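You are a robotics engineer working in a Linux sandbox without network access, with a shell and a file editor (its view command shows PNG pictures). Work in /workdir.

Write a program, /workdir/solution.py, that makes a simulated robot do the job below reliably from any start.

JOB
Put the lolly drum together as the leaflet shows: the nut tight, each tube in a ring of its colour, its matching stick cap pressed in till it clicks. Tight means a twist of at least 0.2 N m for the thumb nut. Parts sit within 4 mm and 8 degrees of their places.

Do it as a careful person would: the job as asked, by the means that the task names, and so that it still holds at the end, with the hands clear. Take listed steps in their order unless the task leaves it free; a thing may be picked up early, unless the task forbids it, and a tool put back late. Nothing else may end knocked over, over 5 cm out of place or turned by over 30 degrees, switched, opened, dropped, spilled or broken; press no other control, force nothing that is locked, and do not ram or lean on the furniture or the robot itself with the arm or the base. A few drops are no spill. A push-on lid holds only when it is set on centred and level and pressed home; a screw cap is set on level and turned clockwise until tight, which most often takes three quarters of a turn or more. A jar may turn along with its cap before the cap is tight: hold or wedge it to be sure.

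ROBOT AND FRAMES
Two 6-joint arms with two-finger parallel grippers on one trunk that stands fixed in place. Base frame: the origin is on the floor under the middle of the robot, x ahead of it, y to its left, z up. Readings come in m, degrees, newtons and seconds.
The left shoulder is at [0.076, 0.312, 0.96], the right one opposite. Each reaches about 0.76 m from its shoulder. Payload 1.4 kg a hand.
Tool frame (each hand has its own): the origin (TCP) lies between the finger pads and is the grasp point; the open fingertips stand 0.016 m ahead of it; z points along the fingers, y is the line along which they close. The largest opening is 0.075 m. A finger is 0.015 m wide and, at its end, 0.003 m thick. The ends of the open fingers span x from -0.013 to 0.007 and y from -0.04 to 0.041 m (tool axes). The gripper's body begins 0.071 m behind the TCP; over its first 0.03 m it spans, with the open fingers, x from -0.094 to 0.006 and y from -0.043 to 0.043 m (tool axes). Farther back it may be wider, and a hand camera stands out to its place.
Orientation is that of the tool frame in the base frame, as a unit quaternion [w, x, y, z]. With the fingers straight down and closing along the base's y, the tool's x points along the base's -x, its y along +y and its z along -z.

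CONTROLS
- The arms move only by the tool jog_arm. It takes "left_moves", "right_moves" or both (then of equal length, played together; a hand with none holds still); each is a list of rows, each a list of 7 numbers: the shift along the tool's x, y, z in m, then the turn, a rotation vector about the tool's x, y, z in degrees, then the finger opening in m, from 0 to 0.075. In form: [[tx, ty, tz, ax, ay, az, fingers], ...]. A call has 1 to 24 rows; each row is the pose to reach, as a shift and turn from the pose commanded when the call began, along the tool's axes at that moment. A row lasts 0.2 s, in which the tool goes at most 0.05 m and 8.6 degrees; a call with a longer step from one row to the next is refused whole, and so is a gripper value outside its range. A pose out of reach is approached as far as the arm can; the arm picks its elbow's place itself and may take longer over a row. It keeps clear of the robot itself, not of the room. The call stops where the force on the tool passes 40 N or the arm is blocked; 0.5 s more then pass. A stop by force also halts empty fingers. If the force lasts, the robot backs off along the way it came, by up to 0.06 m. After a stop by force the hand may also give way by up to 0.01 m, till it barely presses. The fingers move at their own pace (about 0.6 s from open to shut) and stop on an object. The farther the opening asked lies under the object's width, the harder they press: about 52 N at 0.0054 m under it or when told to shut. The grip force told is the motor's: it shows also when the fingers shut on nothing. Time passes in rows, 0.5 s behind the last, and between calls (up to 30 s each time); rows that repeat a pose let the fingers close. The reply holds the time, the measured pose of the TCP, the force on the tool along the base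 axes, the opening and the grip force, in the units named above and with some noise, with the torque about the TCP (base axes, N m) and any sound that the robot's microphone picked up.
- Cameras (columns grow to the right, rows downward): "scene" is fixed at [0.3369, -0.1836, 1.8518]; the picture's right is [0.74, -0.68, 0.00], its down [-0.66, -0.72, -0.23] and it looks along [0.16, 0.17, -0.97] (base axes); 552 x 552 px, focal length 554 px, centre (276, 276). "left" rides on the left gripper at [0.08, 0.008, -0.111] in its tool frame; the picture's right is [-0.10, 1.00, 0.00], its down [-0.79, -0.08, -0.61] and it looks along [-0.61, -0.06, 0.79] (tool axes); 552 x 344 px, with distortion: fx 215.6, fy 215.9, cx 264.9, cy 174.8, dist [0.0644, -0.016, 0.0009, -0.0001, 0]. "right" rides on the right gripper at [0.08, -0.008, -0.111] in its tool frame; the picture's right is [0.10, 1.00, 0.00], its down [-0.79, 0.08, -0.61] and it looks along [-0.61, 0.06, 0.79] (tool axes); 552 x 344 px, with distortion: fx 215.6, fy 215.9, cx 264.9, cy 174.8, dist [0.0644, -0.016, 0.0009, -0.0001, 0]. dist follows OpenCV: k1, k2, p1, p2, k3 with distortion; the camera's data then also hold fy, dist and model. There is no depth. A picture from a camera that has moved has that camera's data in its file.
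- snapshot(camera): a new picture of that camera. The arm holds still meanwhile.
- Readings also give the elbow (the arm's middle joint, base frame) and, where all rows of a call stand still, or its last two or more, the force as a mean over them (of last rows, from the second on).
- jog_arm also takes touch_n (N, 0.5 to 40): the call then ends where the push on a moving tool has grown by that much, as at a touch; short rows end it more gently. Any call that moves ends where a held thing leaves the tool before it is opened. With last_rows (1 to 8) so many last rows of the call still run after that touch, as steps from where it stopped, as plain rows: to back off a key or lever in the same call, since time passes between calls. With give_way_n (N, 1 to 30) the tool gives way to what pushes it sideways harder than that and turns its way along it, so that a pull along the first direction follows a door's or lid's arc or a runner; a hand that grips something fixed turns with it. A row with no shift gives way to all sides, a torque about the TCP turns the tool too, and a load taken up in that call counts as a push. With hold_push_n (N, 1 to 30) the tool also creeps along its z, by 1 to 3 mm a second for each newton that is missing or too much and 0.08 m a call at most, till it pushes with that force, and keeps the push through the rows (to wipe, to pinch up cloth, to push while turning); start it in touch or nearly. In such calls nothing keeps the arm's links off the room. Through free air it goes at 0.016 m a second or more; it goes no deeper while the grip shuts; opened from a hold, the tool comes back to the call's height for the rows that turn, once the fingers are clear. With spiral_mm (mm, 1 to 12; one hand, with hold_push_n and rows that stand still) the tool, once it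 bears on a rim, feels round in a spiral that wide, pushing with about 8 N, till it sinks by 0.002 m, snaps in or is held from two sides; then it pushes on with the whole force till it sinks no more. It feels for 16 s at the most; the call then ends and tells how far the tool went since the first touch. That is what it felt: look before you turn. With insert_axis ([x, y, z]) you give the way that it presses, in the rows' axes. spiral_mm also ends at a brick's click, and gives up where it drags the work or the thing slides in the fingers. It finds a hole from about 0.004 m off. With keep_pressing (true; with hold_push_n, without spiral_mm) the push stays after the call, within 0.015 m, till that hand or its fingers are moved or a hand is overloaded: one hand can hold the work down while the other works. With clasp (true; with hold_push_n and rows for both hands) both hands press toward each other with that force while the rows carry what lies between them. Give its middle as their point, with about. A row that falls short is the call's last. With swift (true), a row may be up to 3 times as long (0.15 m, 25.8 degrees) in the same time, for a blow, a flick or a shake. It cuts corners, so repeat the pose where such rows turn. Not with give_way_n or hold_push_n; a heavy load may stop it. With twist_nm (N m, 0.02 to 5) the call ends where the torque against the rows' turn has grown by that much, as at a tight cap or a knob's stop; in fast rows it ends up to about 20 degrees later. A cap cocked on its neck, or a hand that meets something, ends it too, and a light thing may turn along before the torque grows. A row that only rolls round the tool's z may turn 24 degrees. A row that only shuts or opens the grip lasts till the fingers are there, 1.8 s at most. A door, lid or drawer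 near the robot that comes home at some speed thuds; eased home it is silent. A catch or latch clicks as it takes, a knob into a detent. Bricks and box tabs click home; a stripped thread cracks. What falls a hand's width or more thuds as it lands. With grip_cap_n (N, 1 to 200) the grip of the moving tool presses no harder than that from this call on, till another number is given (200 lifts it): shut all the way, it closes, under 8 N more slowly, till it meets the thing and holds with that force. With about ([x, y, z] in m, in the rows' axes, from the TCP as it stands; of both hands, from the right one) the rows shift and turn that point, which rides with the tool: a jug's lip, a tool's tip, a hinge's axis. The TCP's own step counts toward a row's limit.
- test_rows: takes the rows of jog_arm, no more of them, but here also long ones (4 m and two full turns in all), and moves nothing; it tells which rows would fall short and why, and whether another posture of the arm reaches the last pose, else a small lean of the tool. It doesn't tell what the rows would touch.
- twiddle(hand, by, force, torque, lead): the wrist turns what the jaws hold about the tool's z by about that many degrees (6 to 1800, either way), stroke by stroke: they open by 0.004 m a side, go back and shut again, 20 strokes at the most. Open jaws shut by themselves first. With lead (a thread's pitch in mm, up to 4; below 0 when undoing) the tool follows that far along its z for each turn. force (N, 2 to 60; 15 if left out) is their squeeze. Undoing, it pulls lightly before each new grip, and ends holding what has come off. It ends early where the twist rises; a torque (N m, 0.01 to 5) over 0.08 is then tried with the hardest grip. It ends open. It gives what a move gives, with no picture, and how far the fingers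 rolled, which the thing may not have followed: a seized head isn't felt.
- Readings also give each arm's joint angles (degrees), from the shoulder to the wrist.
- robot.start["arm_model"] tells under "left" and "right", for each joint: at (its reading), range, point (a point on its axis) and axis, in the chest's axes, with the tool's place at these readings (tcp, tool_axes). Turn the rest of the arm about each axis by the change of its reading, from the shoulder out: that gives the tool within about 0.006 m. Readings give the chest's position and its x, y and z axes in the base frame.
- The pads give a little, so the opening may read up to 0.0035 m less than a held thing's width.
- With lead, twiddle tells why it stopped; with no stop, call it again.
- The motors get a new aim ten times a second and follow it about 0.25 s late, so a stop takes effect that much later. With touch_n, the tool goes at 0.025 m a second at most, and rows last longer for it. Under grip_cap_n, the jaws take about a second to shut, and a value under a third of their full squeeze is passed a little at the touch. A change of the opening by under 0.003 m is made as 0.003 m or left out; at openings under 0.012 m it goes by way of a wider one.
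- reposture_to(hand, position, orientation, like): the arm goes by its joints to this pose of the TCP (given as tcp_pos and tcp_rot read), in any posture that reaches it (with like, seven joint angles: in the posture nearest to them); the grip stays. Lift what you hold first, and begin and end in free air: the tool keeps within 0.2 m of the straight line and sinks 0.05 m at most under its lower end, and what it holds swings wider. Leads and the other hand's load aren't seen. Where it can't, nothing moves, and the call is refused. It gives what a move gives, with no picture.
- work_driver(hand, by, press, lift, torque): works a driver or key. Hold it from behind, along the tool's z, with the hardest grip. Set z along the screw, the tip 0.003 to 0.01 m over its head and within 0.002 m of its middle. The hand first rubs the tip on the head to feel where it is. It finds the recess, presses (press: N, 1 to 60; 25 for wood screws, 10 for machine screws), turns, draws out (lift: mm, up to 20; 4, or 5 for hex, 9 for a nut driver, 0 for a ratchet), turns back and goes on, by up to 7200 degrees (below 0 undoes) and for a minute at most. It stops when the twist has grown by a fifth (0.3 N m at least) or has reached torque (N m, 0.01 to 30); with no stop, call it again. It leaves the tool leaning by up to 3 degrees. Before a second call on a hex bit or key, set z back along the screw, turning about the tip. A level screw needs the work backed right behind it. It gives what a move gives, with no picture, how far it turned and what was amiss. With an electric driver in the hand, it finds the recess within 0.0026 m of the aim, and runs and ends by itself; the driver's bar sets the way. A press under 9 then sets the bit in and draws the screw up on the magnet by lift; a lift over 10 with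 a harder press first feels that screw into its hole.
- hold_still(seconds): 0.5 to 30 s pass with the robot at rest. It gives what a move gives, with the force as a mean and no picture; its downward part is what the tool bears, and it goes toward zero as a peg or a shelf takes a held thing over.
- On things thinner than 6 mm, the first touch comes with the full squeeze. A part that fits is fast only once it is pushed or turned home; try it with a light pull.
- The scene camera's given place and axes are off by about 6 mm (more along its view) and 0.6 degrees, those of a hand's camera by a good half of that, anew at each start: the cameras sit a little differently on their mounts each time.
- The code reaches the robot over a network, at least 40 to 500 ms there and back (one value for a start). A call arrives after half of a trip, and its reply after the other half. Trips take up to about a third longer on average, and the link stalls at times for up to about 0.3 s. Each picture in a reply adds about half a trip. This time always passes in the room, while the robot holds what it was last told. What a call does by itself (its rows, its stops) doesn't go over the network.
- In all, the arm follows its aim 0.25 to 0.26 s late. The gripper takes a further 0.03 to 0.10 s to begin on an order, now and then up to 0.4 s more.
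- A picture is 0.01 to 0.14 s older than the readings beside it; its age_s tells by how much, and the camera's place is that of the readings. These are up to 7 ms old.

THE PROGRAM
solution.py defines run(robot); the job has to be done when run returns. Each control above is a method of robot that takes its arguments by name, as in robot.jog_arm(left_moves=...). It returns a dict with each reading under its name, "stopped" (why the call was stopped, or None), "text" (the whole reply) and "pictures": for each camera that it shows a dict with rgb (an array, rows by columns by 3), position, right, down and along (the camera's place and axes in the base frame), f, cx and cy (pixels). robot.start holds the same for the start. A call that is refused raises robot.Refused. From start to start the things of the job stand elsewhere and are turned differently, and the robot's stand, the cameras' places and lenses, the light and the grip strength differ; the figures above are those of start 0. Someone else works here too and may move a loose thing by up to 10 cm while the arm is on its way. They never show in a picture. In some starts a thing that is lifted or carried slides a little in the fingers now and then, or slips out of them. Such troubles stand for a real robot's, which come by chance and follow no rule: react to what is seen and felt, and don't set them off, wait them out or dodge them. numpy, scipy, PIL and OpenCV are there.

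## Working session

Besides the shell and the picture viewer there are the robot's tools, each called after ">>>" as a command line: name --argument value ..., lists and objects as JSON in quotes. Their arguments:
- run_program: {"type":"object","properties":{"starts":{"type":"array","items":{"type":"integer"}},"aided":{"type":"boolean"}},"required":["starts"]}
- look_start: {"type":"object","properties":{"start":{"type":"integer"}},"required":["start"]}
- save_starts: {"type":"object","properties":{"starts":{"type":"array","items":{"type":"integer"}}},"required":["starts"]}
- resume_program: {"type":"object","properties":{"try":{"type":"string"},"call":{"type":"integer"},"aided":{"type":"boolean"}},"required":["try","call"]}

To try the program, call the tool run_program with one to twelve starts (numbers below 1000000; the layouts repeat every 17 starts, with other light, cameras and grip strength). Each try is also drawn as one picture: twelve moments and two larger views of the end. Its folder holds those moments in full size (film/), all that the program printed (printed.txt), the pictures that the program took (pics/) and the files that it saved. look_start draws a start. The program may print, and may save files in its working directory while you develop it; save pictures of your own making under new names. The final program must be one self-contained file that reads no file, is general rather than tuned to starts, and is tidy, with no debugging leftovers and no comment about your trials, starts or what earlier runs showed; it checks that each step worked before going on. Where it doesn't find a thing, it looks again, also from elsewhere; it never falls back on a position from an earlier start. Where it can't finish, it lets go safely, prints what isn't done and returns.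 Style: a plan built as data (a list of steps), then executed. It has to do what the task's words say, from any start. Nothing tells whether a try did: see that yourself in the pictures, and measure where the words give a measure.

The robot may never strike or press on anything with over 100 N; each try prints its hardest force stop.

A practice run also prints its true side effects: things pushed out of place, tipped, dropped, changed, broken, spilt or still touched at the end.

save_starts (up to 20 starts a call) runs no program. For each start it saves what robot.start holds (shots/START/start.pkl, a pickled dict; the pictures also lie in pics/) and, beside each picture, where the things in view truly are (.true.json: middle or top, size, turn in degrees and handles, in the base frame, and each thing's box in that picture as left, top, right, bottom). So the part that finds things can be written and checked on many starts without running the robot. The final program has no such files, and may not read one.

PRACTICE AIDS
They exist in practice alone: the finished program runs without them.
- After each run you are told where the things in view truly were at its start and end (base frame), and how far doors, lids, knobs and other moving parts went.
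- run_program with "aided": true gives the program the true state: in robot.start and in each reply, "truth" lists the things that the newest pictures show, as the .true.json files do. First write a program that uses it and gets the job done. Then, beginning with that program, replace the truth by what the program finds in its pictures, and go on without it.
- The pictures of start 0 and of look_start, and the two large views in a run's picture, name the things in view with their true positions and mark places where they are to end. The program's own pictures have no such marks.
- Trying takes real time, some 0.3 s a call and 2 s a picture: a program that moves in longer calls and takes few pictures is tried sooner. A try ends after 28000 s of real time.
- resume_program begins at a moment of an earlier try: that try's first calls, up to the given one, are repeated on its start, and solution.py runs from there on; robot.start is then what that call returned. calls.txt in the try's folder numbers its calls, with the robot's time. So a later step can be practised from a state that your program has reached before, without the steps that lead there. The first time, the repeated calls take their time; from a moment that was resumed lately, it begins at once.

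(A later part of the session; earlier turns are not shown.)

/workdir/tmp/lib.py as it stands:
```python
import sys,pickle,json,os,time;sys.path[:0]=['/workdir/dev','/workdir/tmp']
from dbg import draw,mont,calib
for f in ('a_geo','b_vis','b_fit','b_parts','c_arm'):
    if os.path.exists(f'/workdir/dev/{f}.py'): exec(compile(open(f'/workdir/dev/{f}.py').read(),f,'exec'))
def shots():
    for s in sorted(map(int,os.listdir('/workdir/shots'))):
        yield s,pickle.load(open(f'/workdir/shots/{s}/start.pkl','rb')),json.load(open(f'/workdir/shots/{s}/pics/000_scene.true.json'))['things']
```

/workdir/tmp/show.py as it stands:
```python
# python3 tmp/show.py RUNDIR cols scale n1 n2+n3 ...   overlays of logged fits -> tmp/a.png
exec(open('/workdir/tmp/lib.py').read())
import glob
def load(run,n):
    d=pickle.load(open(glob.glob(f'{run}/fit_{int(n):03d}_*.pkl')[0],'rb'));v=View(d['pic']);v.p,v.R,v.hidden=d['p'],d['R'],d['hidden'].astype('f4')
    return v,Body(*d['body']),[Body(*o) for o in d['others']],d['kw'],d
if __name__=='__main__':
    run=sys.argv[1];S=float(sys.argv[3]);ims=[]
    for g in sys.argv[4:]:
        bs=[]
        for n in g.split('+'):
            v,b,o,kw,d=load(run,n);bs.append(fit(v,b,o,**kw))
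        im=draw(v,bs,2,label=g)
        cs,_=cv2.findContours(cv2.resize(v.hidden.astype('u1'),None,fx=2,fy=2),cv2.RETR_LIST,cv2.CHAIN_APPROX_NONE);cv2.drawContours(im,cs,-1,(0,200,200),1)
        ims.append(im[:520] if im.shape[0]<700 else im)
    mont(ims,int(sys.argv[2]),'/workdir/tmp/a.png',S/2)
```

>>> run_program --starts '[1,2,3]' --aided true

```text
start 1: the program ran to its end; ended at 72 s after 34 calls; force stops 0; side effects: lolly plate is still touched; picture: runs/015_start1/film.png
truly, at the start (base frame, m): lolly drum middle [0.618, 0.05, 0.787], turned -102.0 degrees; drum plate middle [0.675, 0.307, 0.734], turned -85.0 degrees; red lolly tube middle [0.542, -0.152, 0.774], turned -110.0 degrees; green lolly tube middle [0.482, -0.13, 0.774], turned -110.0 degrees; orange lolly tube middle [0.52, -0.212, 0.774], turned -110.0 degrees; red lolly tube middle [0.438, -0.25, 0.774], turned -110.0 degrees; green lolly tube middle [0.498, -0.272, 0.774], turned -110.0 degrees; orange lolly tube middle [0.46, -0.19, 0.774], turned -110.0 degrees; thumb nut middle [0.465, -0.016, 0.728], turned -66.0 degrees; red stick cap middle [0.458, 0.214, 0.771], turned -76.0 degrees; green stick cap middle [0.513, 0.227, 0.771], turned -76.0 degrees; orange stick cap middle [0.432, 0.319, 0.771], turned -76.0 degrees; red stick cap middle [0.499, 0.28, 0.771], turned -76.0 degrees; green stick cap middle [0.445, 0.266, 0.771], turned -76.0 degrees; orange stick cap middle [0.486, 0.332, 0.771], turned -76.0 degrees; stick holder middle [0.472, 0.273, 0.747], turned -76.0 degrees
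truly, at the end (base frame, m): lolly drum middle [0.618, 0.05, 0.787], turned -102.0 degrees; drum plate middle [0.24, 0.528, 0.983], turned -42.0 degrees; red lolly tube middle [0.542, -0.152, 0.774], turned -110.0 degrees; green lolly tube middle [0.482, -0.13, 0.774], turned -110.0 degrees; orange lolly tube middle [0.52, -0.212, 0.774], turned -110.0 degrees; red lolly tube middle [0.438, -0.25, 0.774], turned -110.0 degrees; green lolly tube middle [0.498, -0.272, 0.774], turned -110.0 degrees; orange lolly tube middle [0.46, -0.19, 0.774], turned -110.0 degrees; thumb nut middle [0.465, -0.016, 0.728], turned -66.0 degrees; red stick cap middle [0.458, 0.214, 0.771], turned -76.0 degrees; green stick cap middle [0.513, 0.227, 0.771], turned -76.0 degrees; orange stick cap middle [0.432, 0.319, 0.771], turned -76.0 degrees; red stick cap middle [0.499, 0.28, 0.771], turned -76.0 degrees; green stick cap middle [0.445, 0.266, 0.771], turned -76.0 degrees; orange stick cap middle [0.486, 0.332, 0.771], turned -76.0 degrees; stick holder middle [0.472, 0.273, 0.747], turned -76.0 degrees
1 fit_plate a thing is not where it was expected

start 2: the program ran to its end; ended at 429 s after 212 calls; force stops 0; side effects: none; picture: runs/015_start2/film.png
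truly, at the start (base frame, m): lolly drum middle [0.606, 0.043, 0.787], turned -99.0 degrees; drum plate middle [0.661, 0.316, 0.734], turned -81.0 degrees; red lolly tube middle [0.548, -0.146, 0.774], turned -108.0 degrees; green lolly tube middle [0.487, -0.126, 0.774], turned -108.0 degrees; orange lolly tube middle [0.529, -0.207, 0.774], turned -108.0 degrees; red lolly tube middle [0.448, -0.248, 0.774], turned -108.0 degrees; green lolly tube middle [0.509, -0.268, 0.774], turned -108.0 degrees; orange lolly tube middle [0.468, -0.187, 0.774], turned -108.0 degrees; thumb nut middle [0.416, 0.021, 0.728], turned -84.0 degrees; red stick cap middle [0.437, 0.245, 0.771], turned -92.0 degrees; green stick cap middle [0.493, 0.242, 0.771], turned -92.0 degrees; orange stick cap middle [0.442, 0.353, 0.771], turned -92.0 degrees; red stick cap middle [0.495, 0.296, 0.771], turned -92.0 degrees; green stick cap middle [0.439, 0.299, 0.771], turned -92.0 degrees; orange stick cap middle [0.498, 0.35, 0.771], turned -92.0 degrees; stick holder middle [0.467, 0.298, 0.747], turned -92.0 degrees
truly, at the end (base frame, m): lolly drum middle [0.475, 0.06, 0.787], turned -115.0 degrees; drum plate middle [0.474, 0.061, 0.826], turned -115.0 degrees; red lolly tube middle [0.548, -0.146, 0.774], turned -108.0 degrees; green lolly tube middle [0.487, -0.126, 0.774], turned -108.0 degrees; orange lolly tube middle [0.529, -0.207, 0.774], turned -108.0 degrees; red lolly tube middle [0.448, -0.248, 0.774], turned -108.0 degrees; green lolly tube middle [0.509, -0.268, 0.774], turned -108.0 degrees; orange lolly tube middle [0.468, -0.187, 0.774], turned -108.0 degrees; thumb nut middle [0.475, 0.06, 0.848], turned -122.0 degrees; red stick cap middle [0.437, 0.245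, 0.771], turned -92.0 degrees; green stick cap middle [0.493, 0.242, 0.771], turned -92.0 degrees; orange stick cap middle [0.442, 0.353, 0.771], turned -92.0 degrees; red stick cap middle [0.495, 0.296, 0.771], turned -92.0 degrees; green stick cap middle [0.439, 0.299, 0.771], turned -92.0 degrees; orange stick cap middle [0.498, 0.35, 0.771], turned -92.0 degrees; stick holder middle [0.467, 0.298, 0.747], turned -92.0 degrees
4 tighten_nut a thing is not where it was expected

start 3: the program ran to its end; ended at 433 s after 209 calls; force stops 0; side effects: none; picture: runs/015_start3/film.png
truly, at the start (base frame, m): lolly drum middle [0.6, 0.047, 0.787], turned -79.0 degrees; drum plate middle [0.654, 0.309, 0.734], turned -96.0 degrees; red lolly tube middle [0.623, -0.158, 0.774], turned -122.0 degrees; green lolly tube middle [0.569, -0.124, 0.774], turned -122.0 degrees; orange lolly tube middle [0.589, -0.212, 0.774], turned -122.0 degrees; red lolly tube middle [0.501, -0.233, 0.774], turned -122.0 degrees; green lolly tube middle [0.556, -0.266, 0.774], turned -122.0 degrees; orange lolly tube middle [0.535, -0.178, 0.774], turned -122.0 degrees; thumb nut middle [0.418, -0.076, 0.728], turned -104.0 degrees; red stick cap middle [0.433, 0.232, 0.771], turned -93.0 degrees; green stick cap middle [0.489, 0.229, 0.771], turned -93.0 degrees; orange stick cap middle [0.44, 0.34, 0.771], turned -93.0 degrees; red stick cap middle [0.492, 0.283, 0.771], turned -93.0 degrees; green stick cap middle [0.436, 0.286, 0.771], turned -93.0 degrees; orange stick cap middle [0.496, 0.336, 0.771], turned -93.0 degrees; stick holder middle [0.464, 0.284, 0.747], turned -93.0 degrees
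truly, at the end (base frame, m): lolly drum middle [0.478, 0.039, 0.787], turned -94.0 degrees; drum plate middle [0.477, 0.039, 0.826], turned -94.0 degrees; red lolly tube middle [0.623, -0.158, 0.774], turned -122.0 degrees; green lolly tube middle [0.569, -0.124, 0.774], turned -122.0 degrees; orange lolly tube middle [0.589, -0.212, 0.774], turned -122.0 degrees; red lolly tube middle [0.501, -0.233, 0.774], turned -122.0 degrees; green lolly tube middle [0.556, -0.266, 0.774], turned -122.0 degrees; orange lolly tube middle [0.535, -0.178, 0.774], turned -122.0 degrees; thumb nut middle [0.478, 0.039, 0.848], turned -132.0 degrees; red stick cap middle [0.433, 0.232, 0.771], turned -93.0 degrees; green stick cap middle [0.489, 0.229, 0.771], turned -93.0 degrees; orange stick cap middle [0.44, 0.34, 0.771], turned -93.0 degrees; red stick cap middle [0.492, 0.283, 0.771], turned -93.0 degrees; green stick cap middle [0.436, 0.286, 0.771], turned -93.0 degrees; orange stick cap middle [0.496, 0.336, 0.771], turned -93.0 degrees; stick holder middle [0.464, 0.284, 0.747], turned -93.0 degrees
4 tighten_nut a thing is not where it was expected
```

```bash
cd /workdir; for s in 1 2 3; do ls -lad --time-style=full-iso runs/015_start$s runs/015_start$s/solution.py | awk '{print $7,$9}'; done; cut -c1-220 runs/015_start1/log.txt | grep -v EXTRA; cut -c1-220 runs/015_start2/log.txt | grep -v "EXTRA" | grep -v "fit [0-9]* steel" | sed -n '7,200p'
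```

```text
19:14:52.258875781 runs/015_start1
19:13:04.253860004 runs/015_start1/solution.py
19:23:21.882897276 runs/015_start2
19:13:04.493200265 runs/015_start2/solution.py
19:23:26.230897459 runs/015_start3
19:13:04.538037177 runs/015_start3/solution.py
[0 0s] ===== 0 survey
[3 5s] survey drum [606.  52. 720.] 0.0 1.17
[3 5s] survey plate [664. 312. 720.] -84.0 0.84
[3 5s] survey tubes [ 478. -198.  720.] -111.0 0.56
[3 5s] tubes ['red', 'orange', 'green', 'green', 'orange', 'red']
[3 5s] survey caps [460. 276. 720.] -75.0 0.54
[3 5s] caps ['orange', 'red', 'green', 'orange', 'green', 'red']
[3 5s] survey nut [454. -10. 720.] 0.0 1.08
[3 5s] STATE 0
[3 5s] ===== 1 fit_plate
[6 12s] fit 1 shiny 3 seen 220 sup 0.64 moved [11.  -5.7  0.5] turn [-1.6  0.2 -0. ]
[6 12s] choose left [664. 312. 744.] [ 47.  -28.9  44.    0. ] ahead 1
[9 20s] fit 2 steel 15 seen 645 sup 0.94 moved [11.3 -6.2 -3.4] turn [ 0.8  0.6 -3.7]
[11 22s] fit 3 steel 15 seen 857 sup 0.97 moved [1.  1.2 0.3] turn [0.  0.1 0.1]
[15 28s] shut [ 0.  -0.6  1.3] 0.0359 [ 2.9  0.  -0.6]
[17 30s] fit 4 shiny 3 seen 212 sup 0.61 moved [-0.7 -0.2  0.8] turn [ 0.3  0.3 -0. ]
[19 35s] fit 5 steel 15 seen 354 sup 0.73 moved [-4.6  2.6  4.8] turn [ 0.2 -1.  -2.1]
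[19 35s] plate off [-6.7  2.3 72.8] [-0.1  0.8  2. ] [([0.611, 0.051, 0.901], -103.0, 0)]
[25 41s] fit 6 steel 15 seen 417 sup 0.79 moved [ 0.2 -0.4 -0.4] turn [0.1 0.  0.1]
[25 41s] plate off [-0.4 -0.6 49.7] [0.  0.3 0.4] [([0.617, 0.049, 0.878], -101.0, 0)]
[26 46s] shake 19.9 [-2.7  1.1  8.3]
[27 50s] shake 20.1 [-2.2  1.1  8.5]
[28 55s] lowered 20.1 [-1.1  1.3  8.5]
[29 55s] fit 7 steel 15 seen 183 sup 0.32 moved [-0.5  7.1  7. ] turn [ 3.3 -1.3 -2.9]
[29 55s] TROUBLE a thing is not where it was expected
[3 4s] caps ['orange', 'red', 'green', 'orange', 'green', 'red']
[3 4s] survey nut [408.  40. 720.] 0.0 1.2
[3 4s] STATE 0
[3 4s] ===== 1 fit_plate
[6 12s] fit 1 shiny 3 seen 223 sup 0.63 moved [ -0.2 -12.8   1.1] turn [ 1.4  3.2 -0. ]
[6 12s] choose left [660. 334. 744.] [ 52.5 -41.7  48.    0. ] ahead 3
[14 25s] shut [1.  0.1 0.9] 0.0372 [-0.1 -0.1  1.1]
[16 27s] fit 4 shiny 3 seen 229 sup 0.65 moved [-0.6 -0.6  0.7] turn [ 0.1  0.3 -0. ]
[18 31s] plate off [ 1.9 -0.4 62.1] [-0.7  0.1  2.8] [([0.607, 0.041, 0.89], -101.0, 1)]
[23 36s] plate off [-0.  -1.6 47.5] [ 0.5 -0.1  0.3] [([0.605, 0.041, 0.876], -98.0, 1)]
[28 40s] plate off [ 0.5  0.5 47.2] [-0.1 -0.  -0.1] [([0.605, 0.043, 0.875], -98.0, 1)]
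[29 44s] lowered -2.7 [ 1.8 -0.2  0.6]
[30 44s] plate off [ 1.6  0.7 -1.1] [-0.1  0.1 -0.3] [([0.606, 0.042, 0.827], -98.0, 0)]
[36 54s] STATE 1
[36 54s] ===== 2 start_nut
[36 54s] choose left [408.  40. 738.] [ 38.  -36.7  38.    0. ] ahead -37
[38 60s] fit 10 dark 3 seen 50 sup 0.77 moved [  8.2 -26.3   1.2] turn [-0. -0.  0.]
[40 62s] fit 11 dark 3 seen 62 sup 0.69 moved [-0.4 -0.   2. ] turn [-0. -0.  0.]
[42 64s] shut [-0.3 -0.5 -0.3] 0.0288 [0.5 1.5 1.9]
[45 69s] fit 12 dark 3 seen 30 sup 0.57 moved [-0.7  0.5  0.4] turn [-0.1 -0.2  0. ]
[45 69s] in hand [ 0.4  0.1 -0.8] 0.7
[45 69s] nut off [-1.8  0.1 20.8] [([0.602, 0.044, 0.884], -73.0, 0)] [([0.606, 0.042, 0.826], -98.0, 0)]
[47 71s] fit 14 dark 3 seen 27 sup 0.49 moved [-0.7 -0.1  0.5] turn [-0.1 -0.1 -0. ]
[47 71s] in hand [ 0.1 -0.4 -0.7] 0.8
[47 71s] nut off [-0.4  0.6  5.4] [([0.604, 0.044, 0.868], -73.0, 0)] [([0.606, 0.042, 0.826], -98.0, 0)]
[48 73s] lowered -0.9 [ 2.8 -2.1  5.6]
[50 75s] STATE 2
[50 75s] ===== 3 pull_drum
[50 75s] berth [470.   50.  817.7] 21.0
[52 78s] hub 0.0363
[53 82s] pulled [11.1 -0.3  0.8] [ 9.8 -1.4 -4.2] [-0.6 -2.6  0.3]
[54 84s] pulled [10.8 -0.3  1.3] [ 9.5 -0.5 -6.5] [-0.6 -2.5  0.3]
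[55 85s] pulled [10.2 -0.7  1. ] [13.1 -0.7 -3.8] [-0.6 -2.4  0.3]
[56 86s] pulled [ 9.1 -0.5  0.2] [11.1  0.8 -4.8] [-0.4 -2.1  0.2]
[57 87s] pulled [ 8.6 -0.5  0.2] [13.  -0.6 -3.8] [-0.5 -2.   0.1]
[61 92s] STATE 3
[61 92s] ===== 4 tighten_nut
[61 92s] sweep [ 142.   12.   50. -110.]
[63 96s] fit 17 dark 3 seen 61 sup 0.78 moved [0.4 0.  3.2] turn [-0.  0.  0.]
[63 96s] nut gap [0.4 0.  6.2] -94.7 [([0.485, 0.055, 0.855], -70.0, 0)] [([0.485, 0.055, 0.787], -95.0, 0)]
[68 109s] stroke 0 0.0276 [ 0.5 -3.2 -0.8] [-0.8  0.2  0.3] [-5.2  2.9 -0.9] [-9. 21.  6.]
[73 119s] fit 19 dark 3 seen 58 sup 0.63 moved [ 0.4 -0.1  2.5] turn [-0.  0.  0.]
[73 119s] nut gap [ 0.4 -0.1  5.5] -94.7 [([0.485, 0.055, 0.855], 136.0, 0)] [([0.485, 0.055, 0.787], -95.0, 0)]
[78 131s] stroke 1 0.0288 [ 0.6 -2.8 -0.9] [-0.8  0.3  0.2] [-7.   3.6  0.2] [-7. -5.  9.]
[83 142s] fit 21 dark 3 seen 54 sup 0.59 moved [ 0.4 -0.1  1.9] turn [-0.  0.  0.]
[83 142s] nut gap [ 0.4 -0.1  4.9] -94.7 [([0.485, 0.055, 0.854], -24.0, 0)] [([0.485, 0.055, 0.787], -95.0, 0)]
[87 153s] stroke 2 0.0276 [ 0.7 -3.   0.2] [-0.9  0.   0.5] [-6.4  3.8 -0.5] [-8.  5.  3.]
[92 163s] fit 23 dark 3 seen 55 sup 0.60 moved [ 0.4 -0.1  1.4] turn [-0.  0.  0.]
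[92 163s] nut gap [ 0.4 -0.1  4.4] -94.7 [([0.485, 0.055, 0.854], -179.0, 0)] [([0.485, 0.055, 0.787], -95.0, 0)]
[96 174s] stroke 3 0.0288 [ 0.7 -2.5 -2.3] [-0.7  0.2  0.7] [-0.7  0.6 -0.4] [ 1. 14. 10.]
[101 184s] fit 25 dark 3 seen 54 sup 0.59 moved [ 0.4 -0.1  0.8] turn [-0.  0.  0.]
[101 184s] nut gap [ 0.4 -0.1  3.8] -94.7 [([0.485, 0.055, 0.853], 23.0, 0)] [([0.485, 0.055, 0.787], -95.0, 0)]
[105 196s] stroke 4 0.0273 [ 0.8 -2.5 -0.7] [-0.7 -0.   0.6] [-2.   1.2  0.9] [-2. 16.  7.]
[110 205s] fit 27 dark 3 seen 52 sup 0.57 moved [ 0.4 -0.1  0.2] turn [-0.  0.  0.]
[110 205s] nut gap [ 0.4 -0.1  3.2] -94.7 [([0.485, 0.055, 0.853], -133.0, 0)] [([0.485, 0.055, 0.787], -95.0, 0)]
[114 216s] stroke 5 0.0288 [ 0.2 -3.3 -1. ] [-1.1  0.3  0.6] [-7.4  4.4  0.3] [-2. 25.  7.]
[119 226s] fit 29 dark 3 seen 54 sup 0.59 moved [ 0.4 -0.1 -0.4] turn [-0.  0.  0.]
[119 226s] nut gap [ 0.4 -0.1  2.6] -94.7 [([0.485, 0.055, 0.852], 67.0, 0)] [([0.485, 0.055, 0.787], -95.0, 0)]
[123 237s] stroke 6 0.0276 [ 0.8 -2.3 -0.2] [-1.   0.2  0.7] [-3.7  1.6  0.2] [-11.  50.   3.]
[128 247s] fit 31 dark 3 seen 51 sup 0.55 moved [ 0.3 -0.1 -0.9] turn [-0.  0.  0.]
[128 247s] nut gap [ 0.3 -0.1  2.1] -94.8 [([0.485, 0.055, 0.852], -89.0, 0)] [([0.485, 0.055, 0.787], -95.0, 0)]
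[132 258s] stroke 7 0.0288 [ 0.8 -3.4 -2.1] [-1.   0.4  0.4] [-1.9  2.5 -0.4] [-17. -15.   3.]
[137 268s] fit 33 dark 3 seen 51 sup 0.55 moved [ 0.3 -0.1 -1.4] turn [-0.  0.  0.]
[137 268s] nut gap [ 0.3 -0.1  1.6] -94.7 [([0.485, 0.055, 0.851], 112.0, 0)] [([0.485, 0.055, 0.787], -95.0, 0)]
[140 273s] stroke 8 0.0276 [ 0.4 -1.5  1.9] [-0.6 -0.2  0.3] [ 4.3 -2.5 -0.2] [14.  0.  9.]
[141 277s] stroke 8 0.0276 [ 0.7 -1.6  0.8] [-0.5 -0.   1. ] [-3.1  1.   0.5] [ 1. -4.  9.]
[142 280s] stroke 8 0.0276 [ 1.5 -1.4  0.5] [-0.8  0.1  0.7] [-5.6  3.5  0.5] [0. 1. 4.]
[147 289s] fit 35 dark 3 seen 51 sup 0.55 moved [ 0.3 -0.1 -1.9] turn [-0.  0.  0.]
[147 289s] nut gap [ 0.3 -0.1  1.1] -94.7 [([0.485, 0.055, 0.851], -44.0, 0)] [([0.485, 0.055, 0.787], -95.0, 0)]
[150 295s] stroke 9 0.0288 [ 0.8 -2.   2.3] [-0.8 -0.3  0.4] [ 5.5 -3.5  0.2] [-1.  5.  9.]
[151 298s] stroke 9 0.0288 [ 0.8 -2.5  1.3] [-1.2 -0.1  0.8] [-1.4  1.6  0.7] [-11.  28.   4.]
[152 301s] stroke 9 0.0288 [ 0.6 -2.5  0.9] [-1.2  0.2  0.8] [-3.6  2.9  0.2] [13. 39.  6.]
[157 311s] fit 37 dark 3 seen 50 sup 0.55 moved [ 0.3 -0.1 -2.5] turn [-0.  0.  0.]
[157 311s] nut gap [ 0.3 -0.1  0.5] -94.8 [([0.485, 0.055, 0.85], 158.0, 0)] [([0.485, 0.055, 0.787], -95.0, 0)]
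[162 319s] stroke 10 0.0273 [ 0.9 -2.2  0.1] [-0.6 -0.2  0.4] [ 7.2 -4.9 -0.8] [14. 17.  6.]
[163 322s] stroke 10 0.0273 [ 0.8 -2.2 -1. ] [-0.6  0.1  0.6] [-6.   2.9  0.4] [  2. -14.  10.]
[164 325s] stroke 10 0.0273 [ 0.8 -2.4 -1.5] [-0.8  0.3  0.4] [-6.1  2.9 -0.5] [0. 6. 7.]
[169 335s] fit 39 dark 3 seen 50 sup 0.54 moved [ 0.2 -0.1 -3.1] turn [-0.  0.  0.]
[169 335s] nut gap [ 0.2 -0.1 -0.1] -94.7 [([0.485, 0.055, 0.849], 1.0, 0)] [([0.485, 0.055, 0.787], -95.0, 0)]
[172 341s] stroke 11 0.0288 [ 1.1 -1.2  0.4] [-0.6 -0.3  0.7] [ 5.7 -3.7 -0.3] [ 0. 15.  6.]
[173 344s] stroke 11 0.0288 [ 0.9 -1.9 -0.5] [-0.6  0.3  0.4] [-7.3  3.6  0.5] [  0. -26.   6.]
[174 348s] stroke 11 0.0288 [ 1.  -2.1 -0.8] [-0.7  0.3  0.4] [-6.7  3.8 -0.4] [ 9. 10.  9.]
[179 358s] fit 41 dark 3 seen 51 sup 0.55 moved [ 0.3 -0.1 -3.6] turn [0. 0. 0.]
[179 358s] nut gap [ 0.3 -0.1 -0.6] -94.7 [([0.485, 0.055, 0.849], -157.0, 0)] [([0.485, 0.055, 0.787], -95.0, 0)]
[182 363s] stroke 12 0.0273 [ 0.6 -1.4  0.6] [-0.6  0.   0.4] [ 5.6 -3.4  0.4] [ -3. -15.   8.]
[183 366s] stroke 12 0.0273 [ 0.6 -1.2 -0.2] [-0.6 -0.   0.8] [-4.2  1.7 -0.8] [ 14. -19.   8.]
[184 370s] stroke 12 0.0273 [ 1.  -1.8 -0.6] [-0.7  0.2  0.7] [-6.4  3.7  0.3] [-6.  6.  1.]
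[189 379s] fit 43 dark 3 seen 51 sup 0.55 moved [ 0.3 -0.1 -4.1] turn [-0.  0.  0.]
[189 379s] nut gap [ 0.3 -0.1 -1.1] -94.8 [([0.485, 0.055, 0.848], 47.0, 0)] [([0.485, 0.055, 0.787], -95.0, 0)]
[192 385s] stroke 13 0.0288 [ 0.7 -2.   0.2] [-0.7 -0.3  0.5] [-0.6 -0.2  0. ] [-11.   2.   8.]
[193 388s] stroke 13 0.0288 [ 0.8 -2.1 -0.9] [-0.8  0.2  0.6] [-7.2  3.8 -0.1] [ -7. -30.   7.]
[194 391s] stroke 13 0.0288 [ 0.3 -5.1 -0.6] [-1.7  0.4  2.2] [-2.4  1.4  0.1] [-5. 45. 30.]
[199 401s] fit 45 dark 3 seen 51 sup 0.56 moved [ 0.3 -0.1 -4.5] turn [-0.  0.  0.]
[199 401s] nut gap [ 0.3 -0.1 -1.5] -94.8 [([0.485, 0.055, 0.848], -88.0, 0)] [([0.485, 0.055, 0.787], -95.0, 0)]
[202 407s] stroke 14 0.0288 [-0.6 -0.7  0.6] [-0.6  0.   4.4] [ 6.9 -5.1 -0.7] [36.  7. 74.]
[203 410s] STOP stopped in row 13 (left hand): the held thing left the tool; the commanded pose is now the measured one
[203 410s] stroke 14 0.0288 [  6.8 -15.    1.9] [-3.1 -1.4  0.1] [-0.5  0.5  0.5] [-3. -3.  3.]
[204 414s] stroke 14 0.0288 [  0.8 -12.9   2.6] [-2.6 -0.2 -0.6] [-8.7  3.2 -0.9] [-1. -6.  7.]
[209 424s] TROUBLE a thing is not where it was expected
```

```bash
cd /workdir && python3 tmp/show.py runs/015_start1 2 1.3 4 6 7 && cut -c1-220 runs/015_start3/log.txt | grep -v "EXTRA" | grep -v "fit [0-9]* " | sed -n '9,32p;$p' ; cut -c1-220 runs/015_start3/log.txt | grep -v "EXTRA" | grep -v "fit [0-9]* " | tail -12
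```

```text
[3 6s] STATE 0
[3 6s] ===== 1 fit_plate
[6 13s] choose left [654. 312. 744.] [ 43.  -36.3  38.    0. ] ahead 1
[13 27s] shut [-1.5  1.  -2.3] 0.0369 [-8.7 -0.6  2.1]
[17 33s] plate off [-7.7  6.1 53.8] [-1.3 -1.6 -0.6] [([0.593, 0.052, 0.882], -78.0, 2)]
[24 40s] plate off [-0.1  0.5 49.1] [-0.2 -0.1 -0.3] [([0.6, 0.047, 0.877], -78.0, 0)]
[25 45s] lowered -2.9 [-0.2  0.8  1.1]
[26 45s] plate off [ 0.9  0.8 -1.9] [-0.3  0.4 -0.4] [([0.6, 0.047, 0.826], -78.0, 0)]
[32 56s] STATE 1
[32 56s] ===== 2 start_nut
[32 56s] choose left [418. -68. 738.] [ 36.  -45.8  36.    0. ] ahead -46
[38 66s] shut [-1.1  0.  -1.2] 0.0281 [-2.9  3.4  1.8]
[41 72s] in hand [-0.4 -0.8 -0.5] 0.2
[41 72s] nut off [-4.4 -5.2 24.4] [([0.593, 0.043, 0.887], -85.0, 0)] [([0.6, 0.047, 0.826], -78.0, 0)]
[44 75s] in hand [0.5 0.6 0.1] 0.1
[44 75s] nut off [0.  0.9 4.8] [([0.598, 0.049, 0.868], -85.0, 0)] [([0.6, 0.047, 0.826], -78.0, 0)]
[45 77s] lowered -1.8 [ 1.9 -0.8  4.9]
[47 79s] STATE 2
[47 79s] ===== 3 pull_drum
[47 79s] berth [470.   35.  819.8] 20.3
[49 83s] hub 0.0375
[50 87s] pulled [19.9 -0.1  5.6] [14.  -2.5 -3.7] [-1.  -4.4  0.8]
[51 88s] pulled [17.3 -0.2  4.6] [13.3 -0.7 -2.5] [-0.9 -3.9  0.6]
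[52 90s] pulled [15.9 -1.4  4.3] [12.3  1.4 -1.9] [-1.1 -3.7  0.3]
[206 426s] TROUBLE a thing is not where it was expected
[171 355s] stroke 11 0.0274 [-1.6 -1.3  0.3] [-0.3  0.2  0.3] [ 5.7 -2.4 -0.3] [-29.  -9.   5.]
[172 358s] stroke 11 0.0274 [-1.8  1.6 -0.6] [-0.1  0.6  0.8] [-5.4  2.3  0.5] [ 5. -8.  6.]
[173 361s] stroke 11 0.0274 [-0.1  2.2 -0.6] [0.3 0.3 1. ] [ 2.9 -1.   1. ] [ 1. 27. 11.]
[178 372s] nut gap [ 0.3 -0.2 -0.2] -80.2 [([0.478, 0.037, 0.849], 177.0, 0)] [([0.478, 0.037, 0.787], -82.0, 0)]
[182 379s] stroke 12 0.0288 [-0.3 -0.7  1.2] [-0.6  0.1  0.5] [ 4.7 -2.6 -0.1] [-17.  11.   9.]
[183 383s] stroke 12 0.0288 [-1.5  0.4  0.2] [-0.2  0.6  1. ] [-1.   2.1  1.1] [-12.  36.   5.]
[184 386s] stroke 12 0.0288 [-0.9  1.9 -0.5] [0.2 0.5 0.7] [-6.4  5.4  0.6] [-7.  0.  9.]
[189 396s] nut gap [ 0.3 -0.2 -0.7] -80.1 [([0.478, 0.037, 0.848], 17.0, 0)] [([0.478, 0.037, 0.787], -82.0, 0)]
[199 410s] stroke 13 0.0275 [-0.8 -0.8 -0. ] [-0.3 -0.1  0.9] [ 5.5 -3.1 -0.3] [-41. -14.   7.]
[200 413s] stroke 13 0.0275 [-1.8  1.  -0.9] [-0.2  0.4  1.5] [-3.   1.9 -0.4] [ 0. -4. 17.]
[201 416s] stroke 13 0.0275 [-0.9  4.6 -1.4] [0.6 0.8 3.7] [-8.2  5.4 -0.6] [-28. -36.  58.]
[206 426s] TROUBLE a thing is not where it was expected
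```

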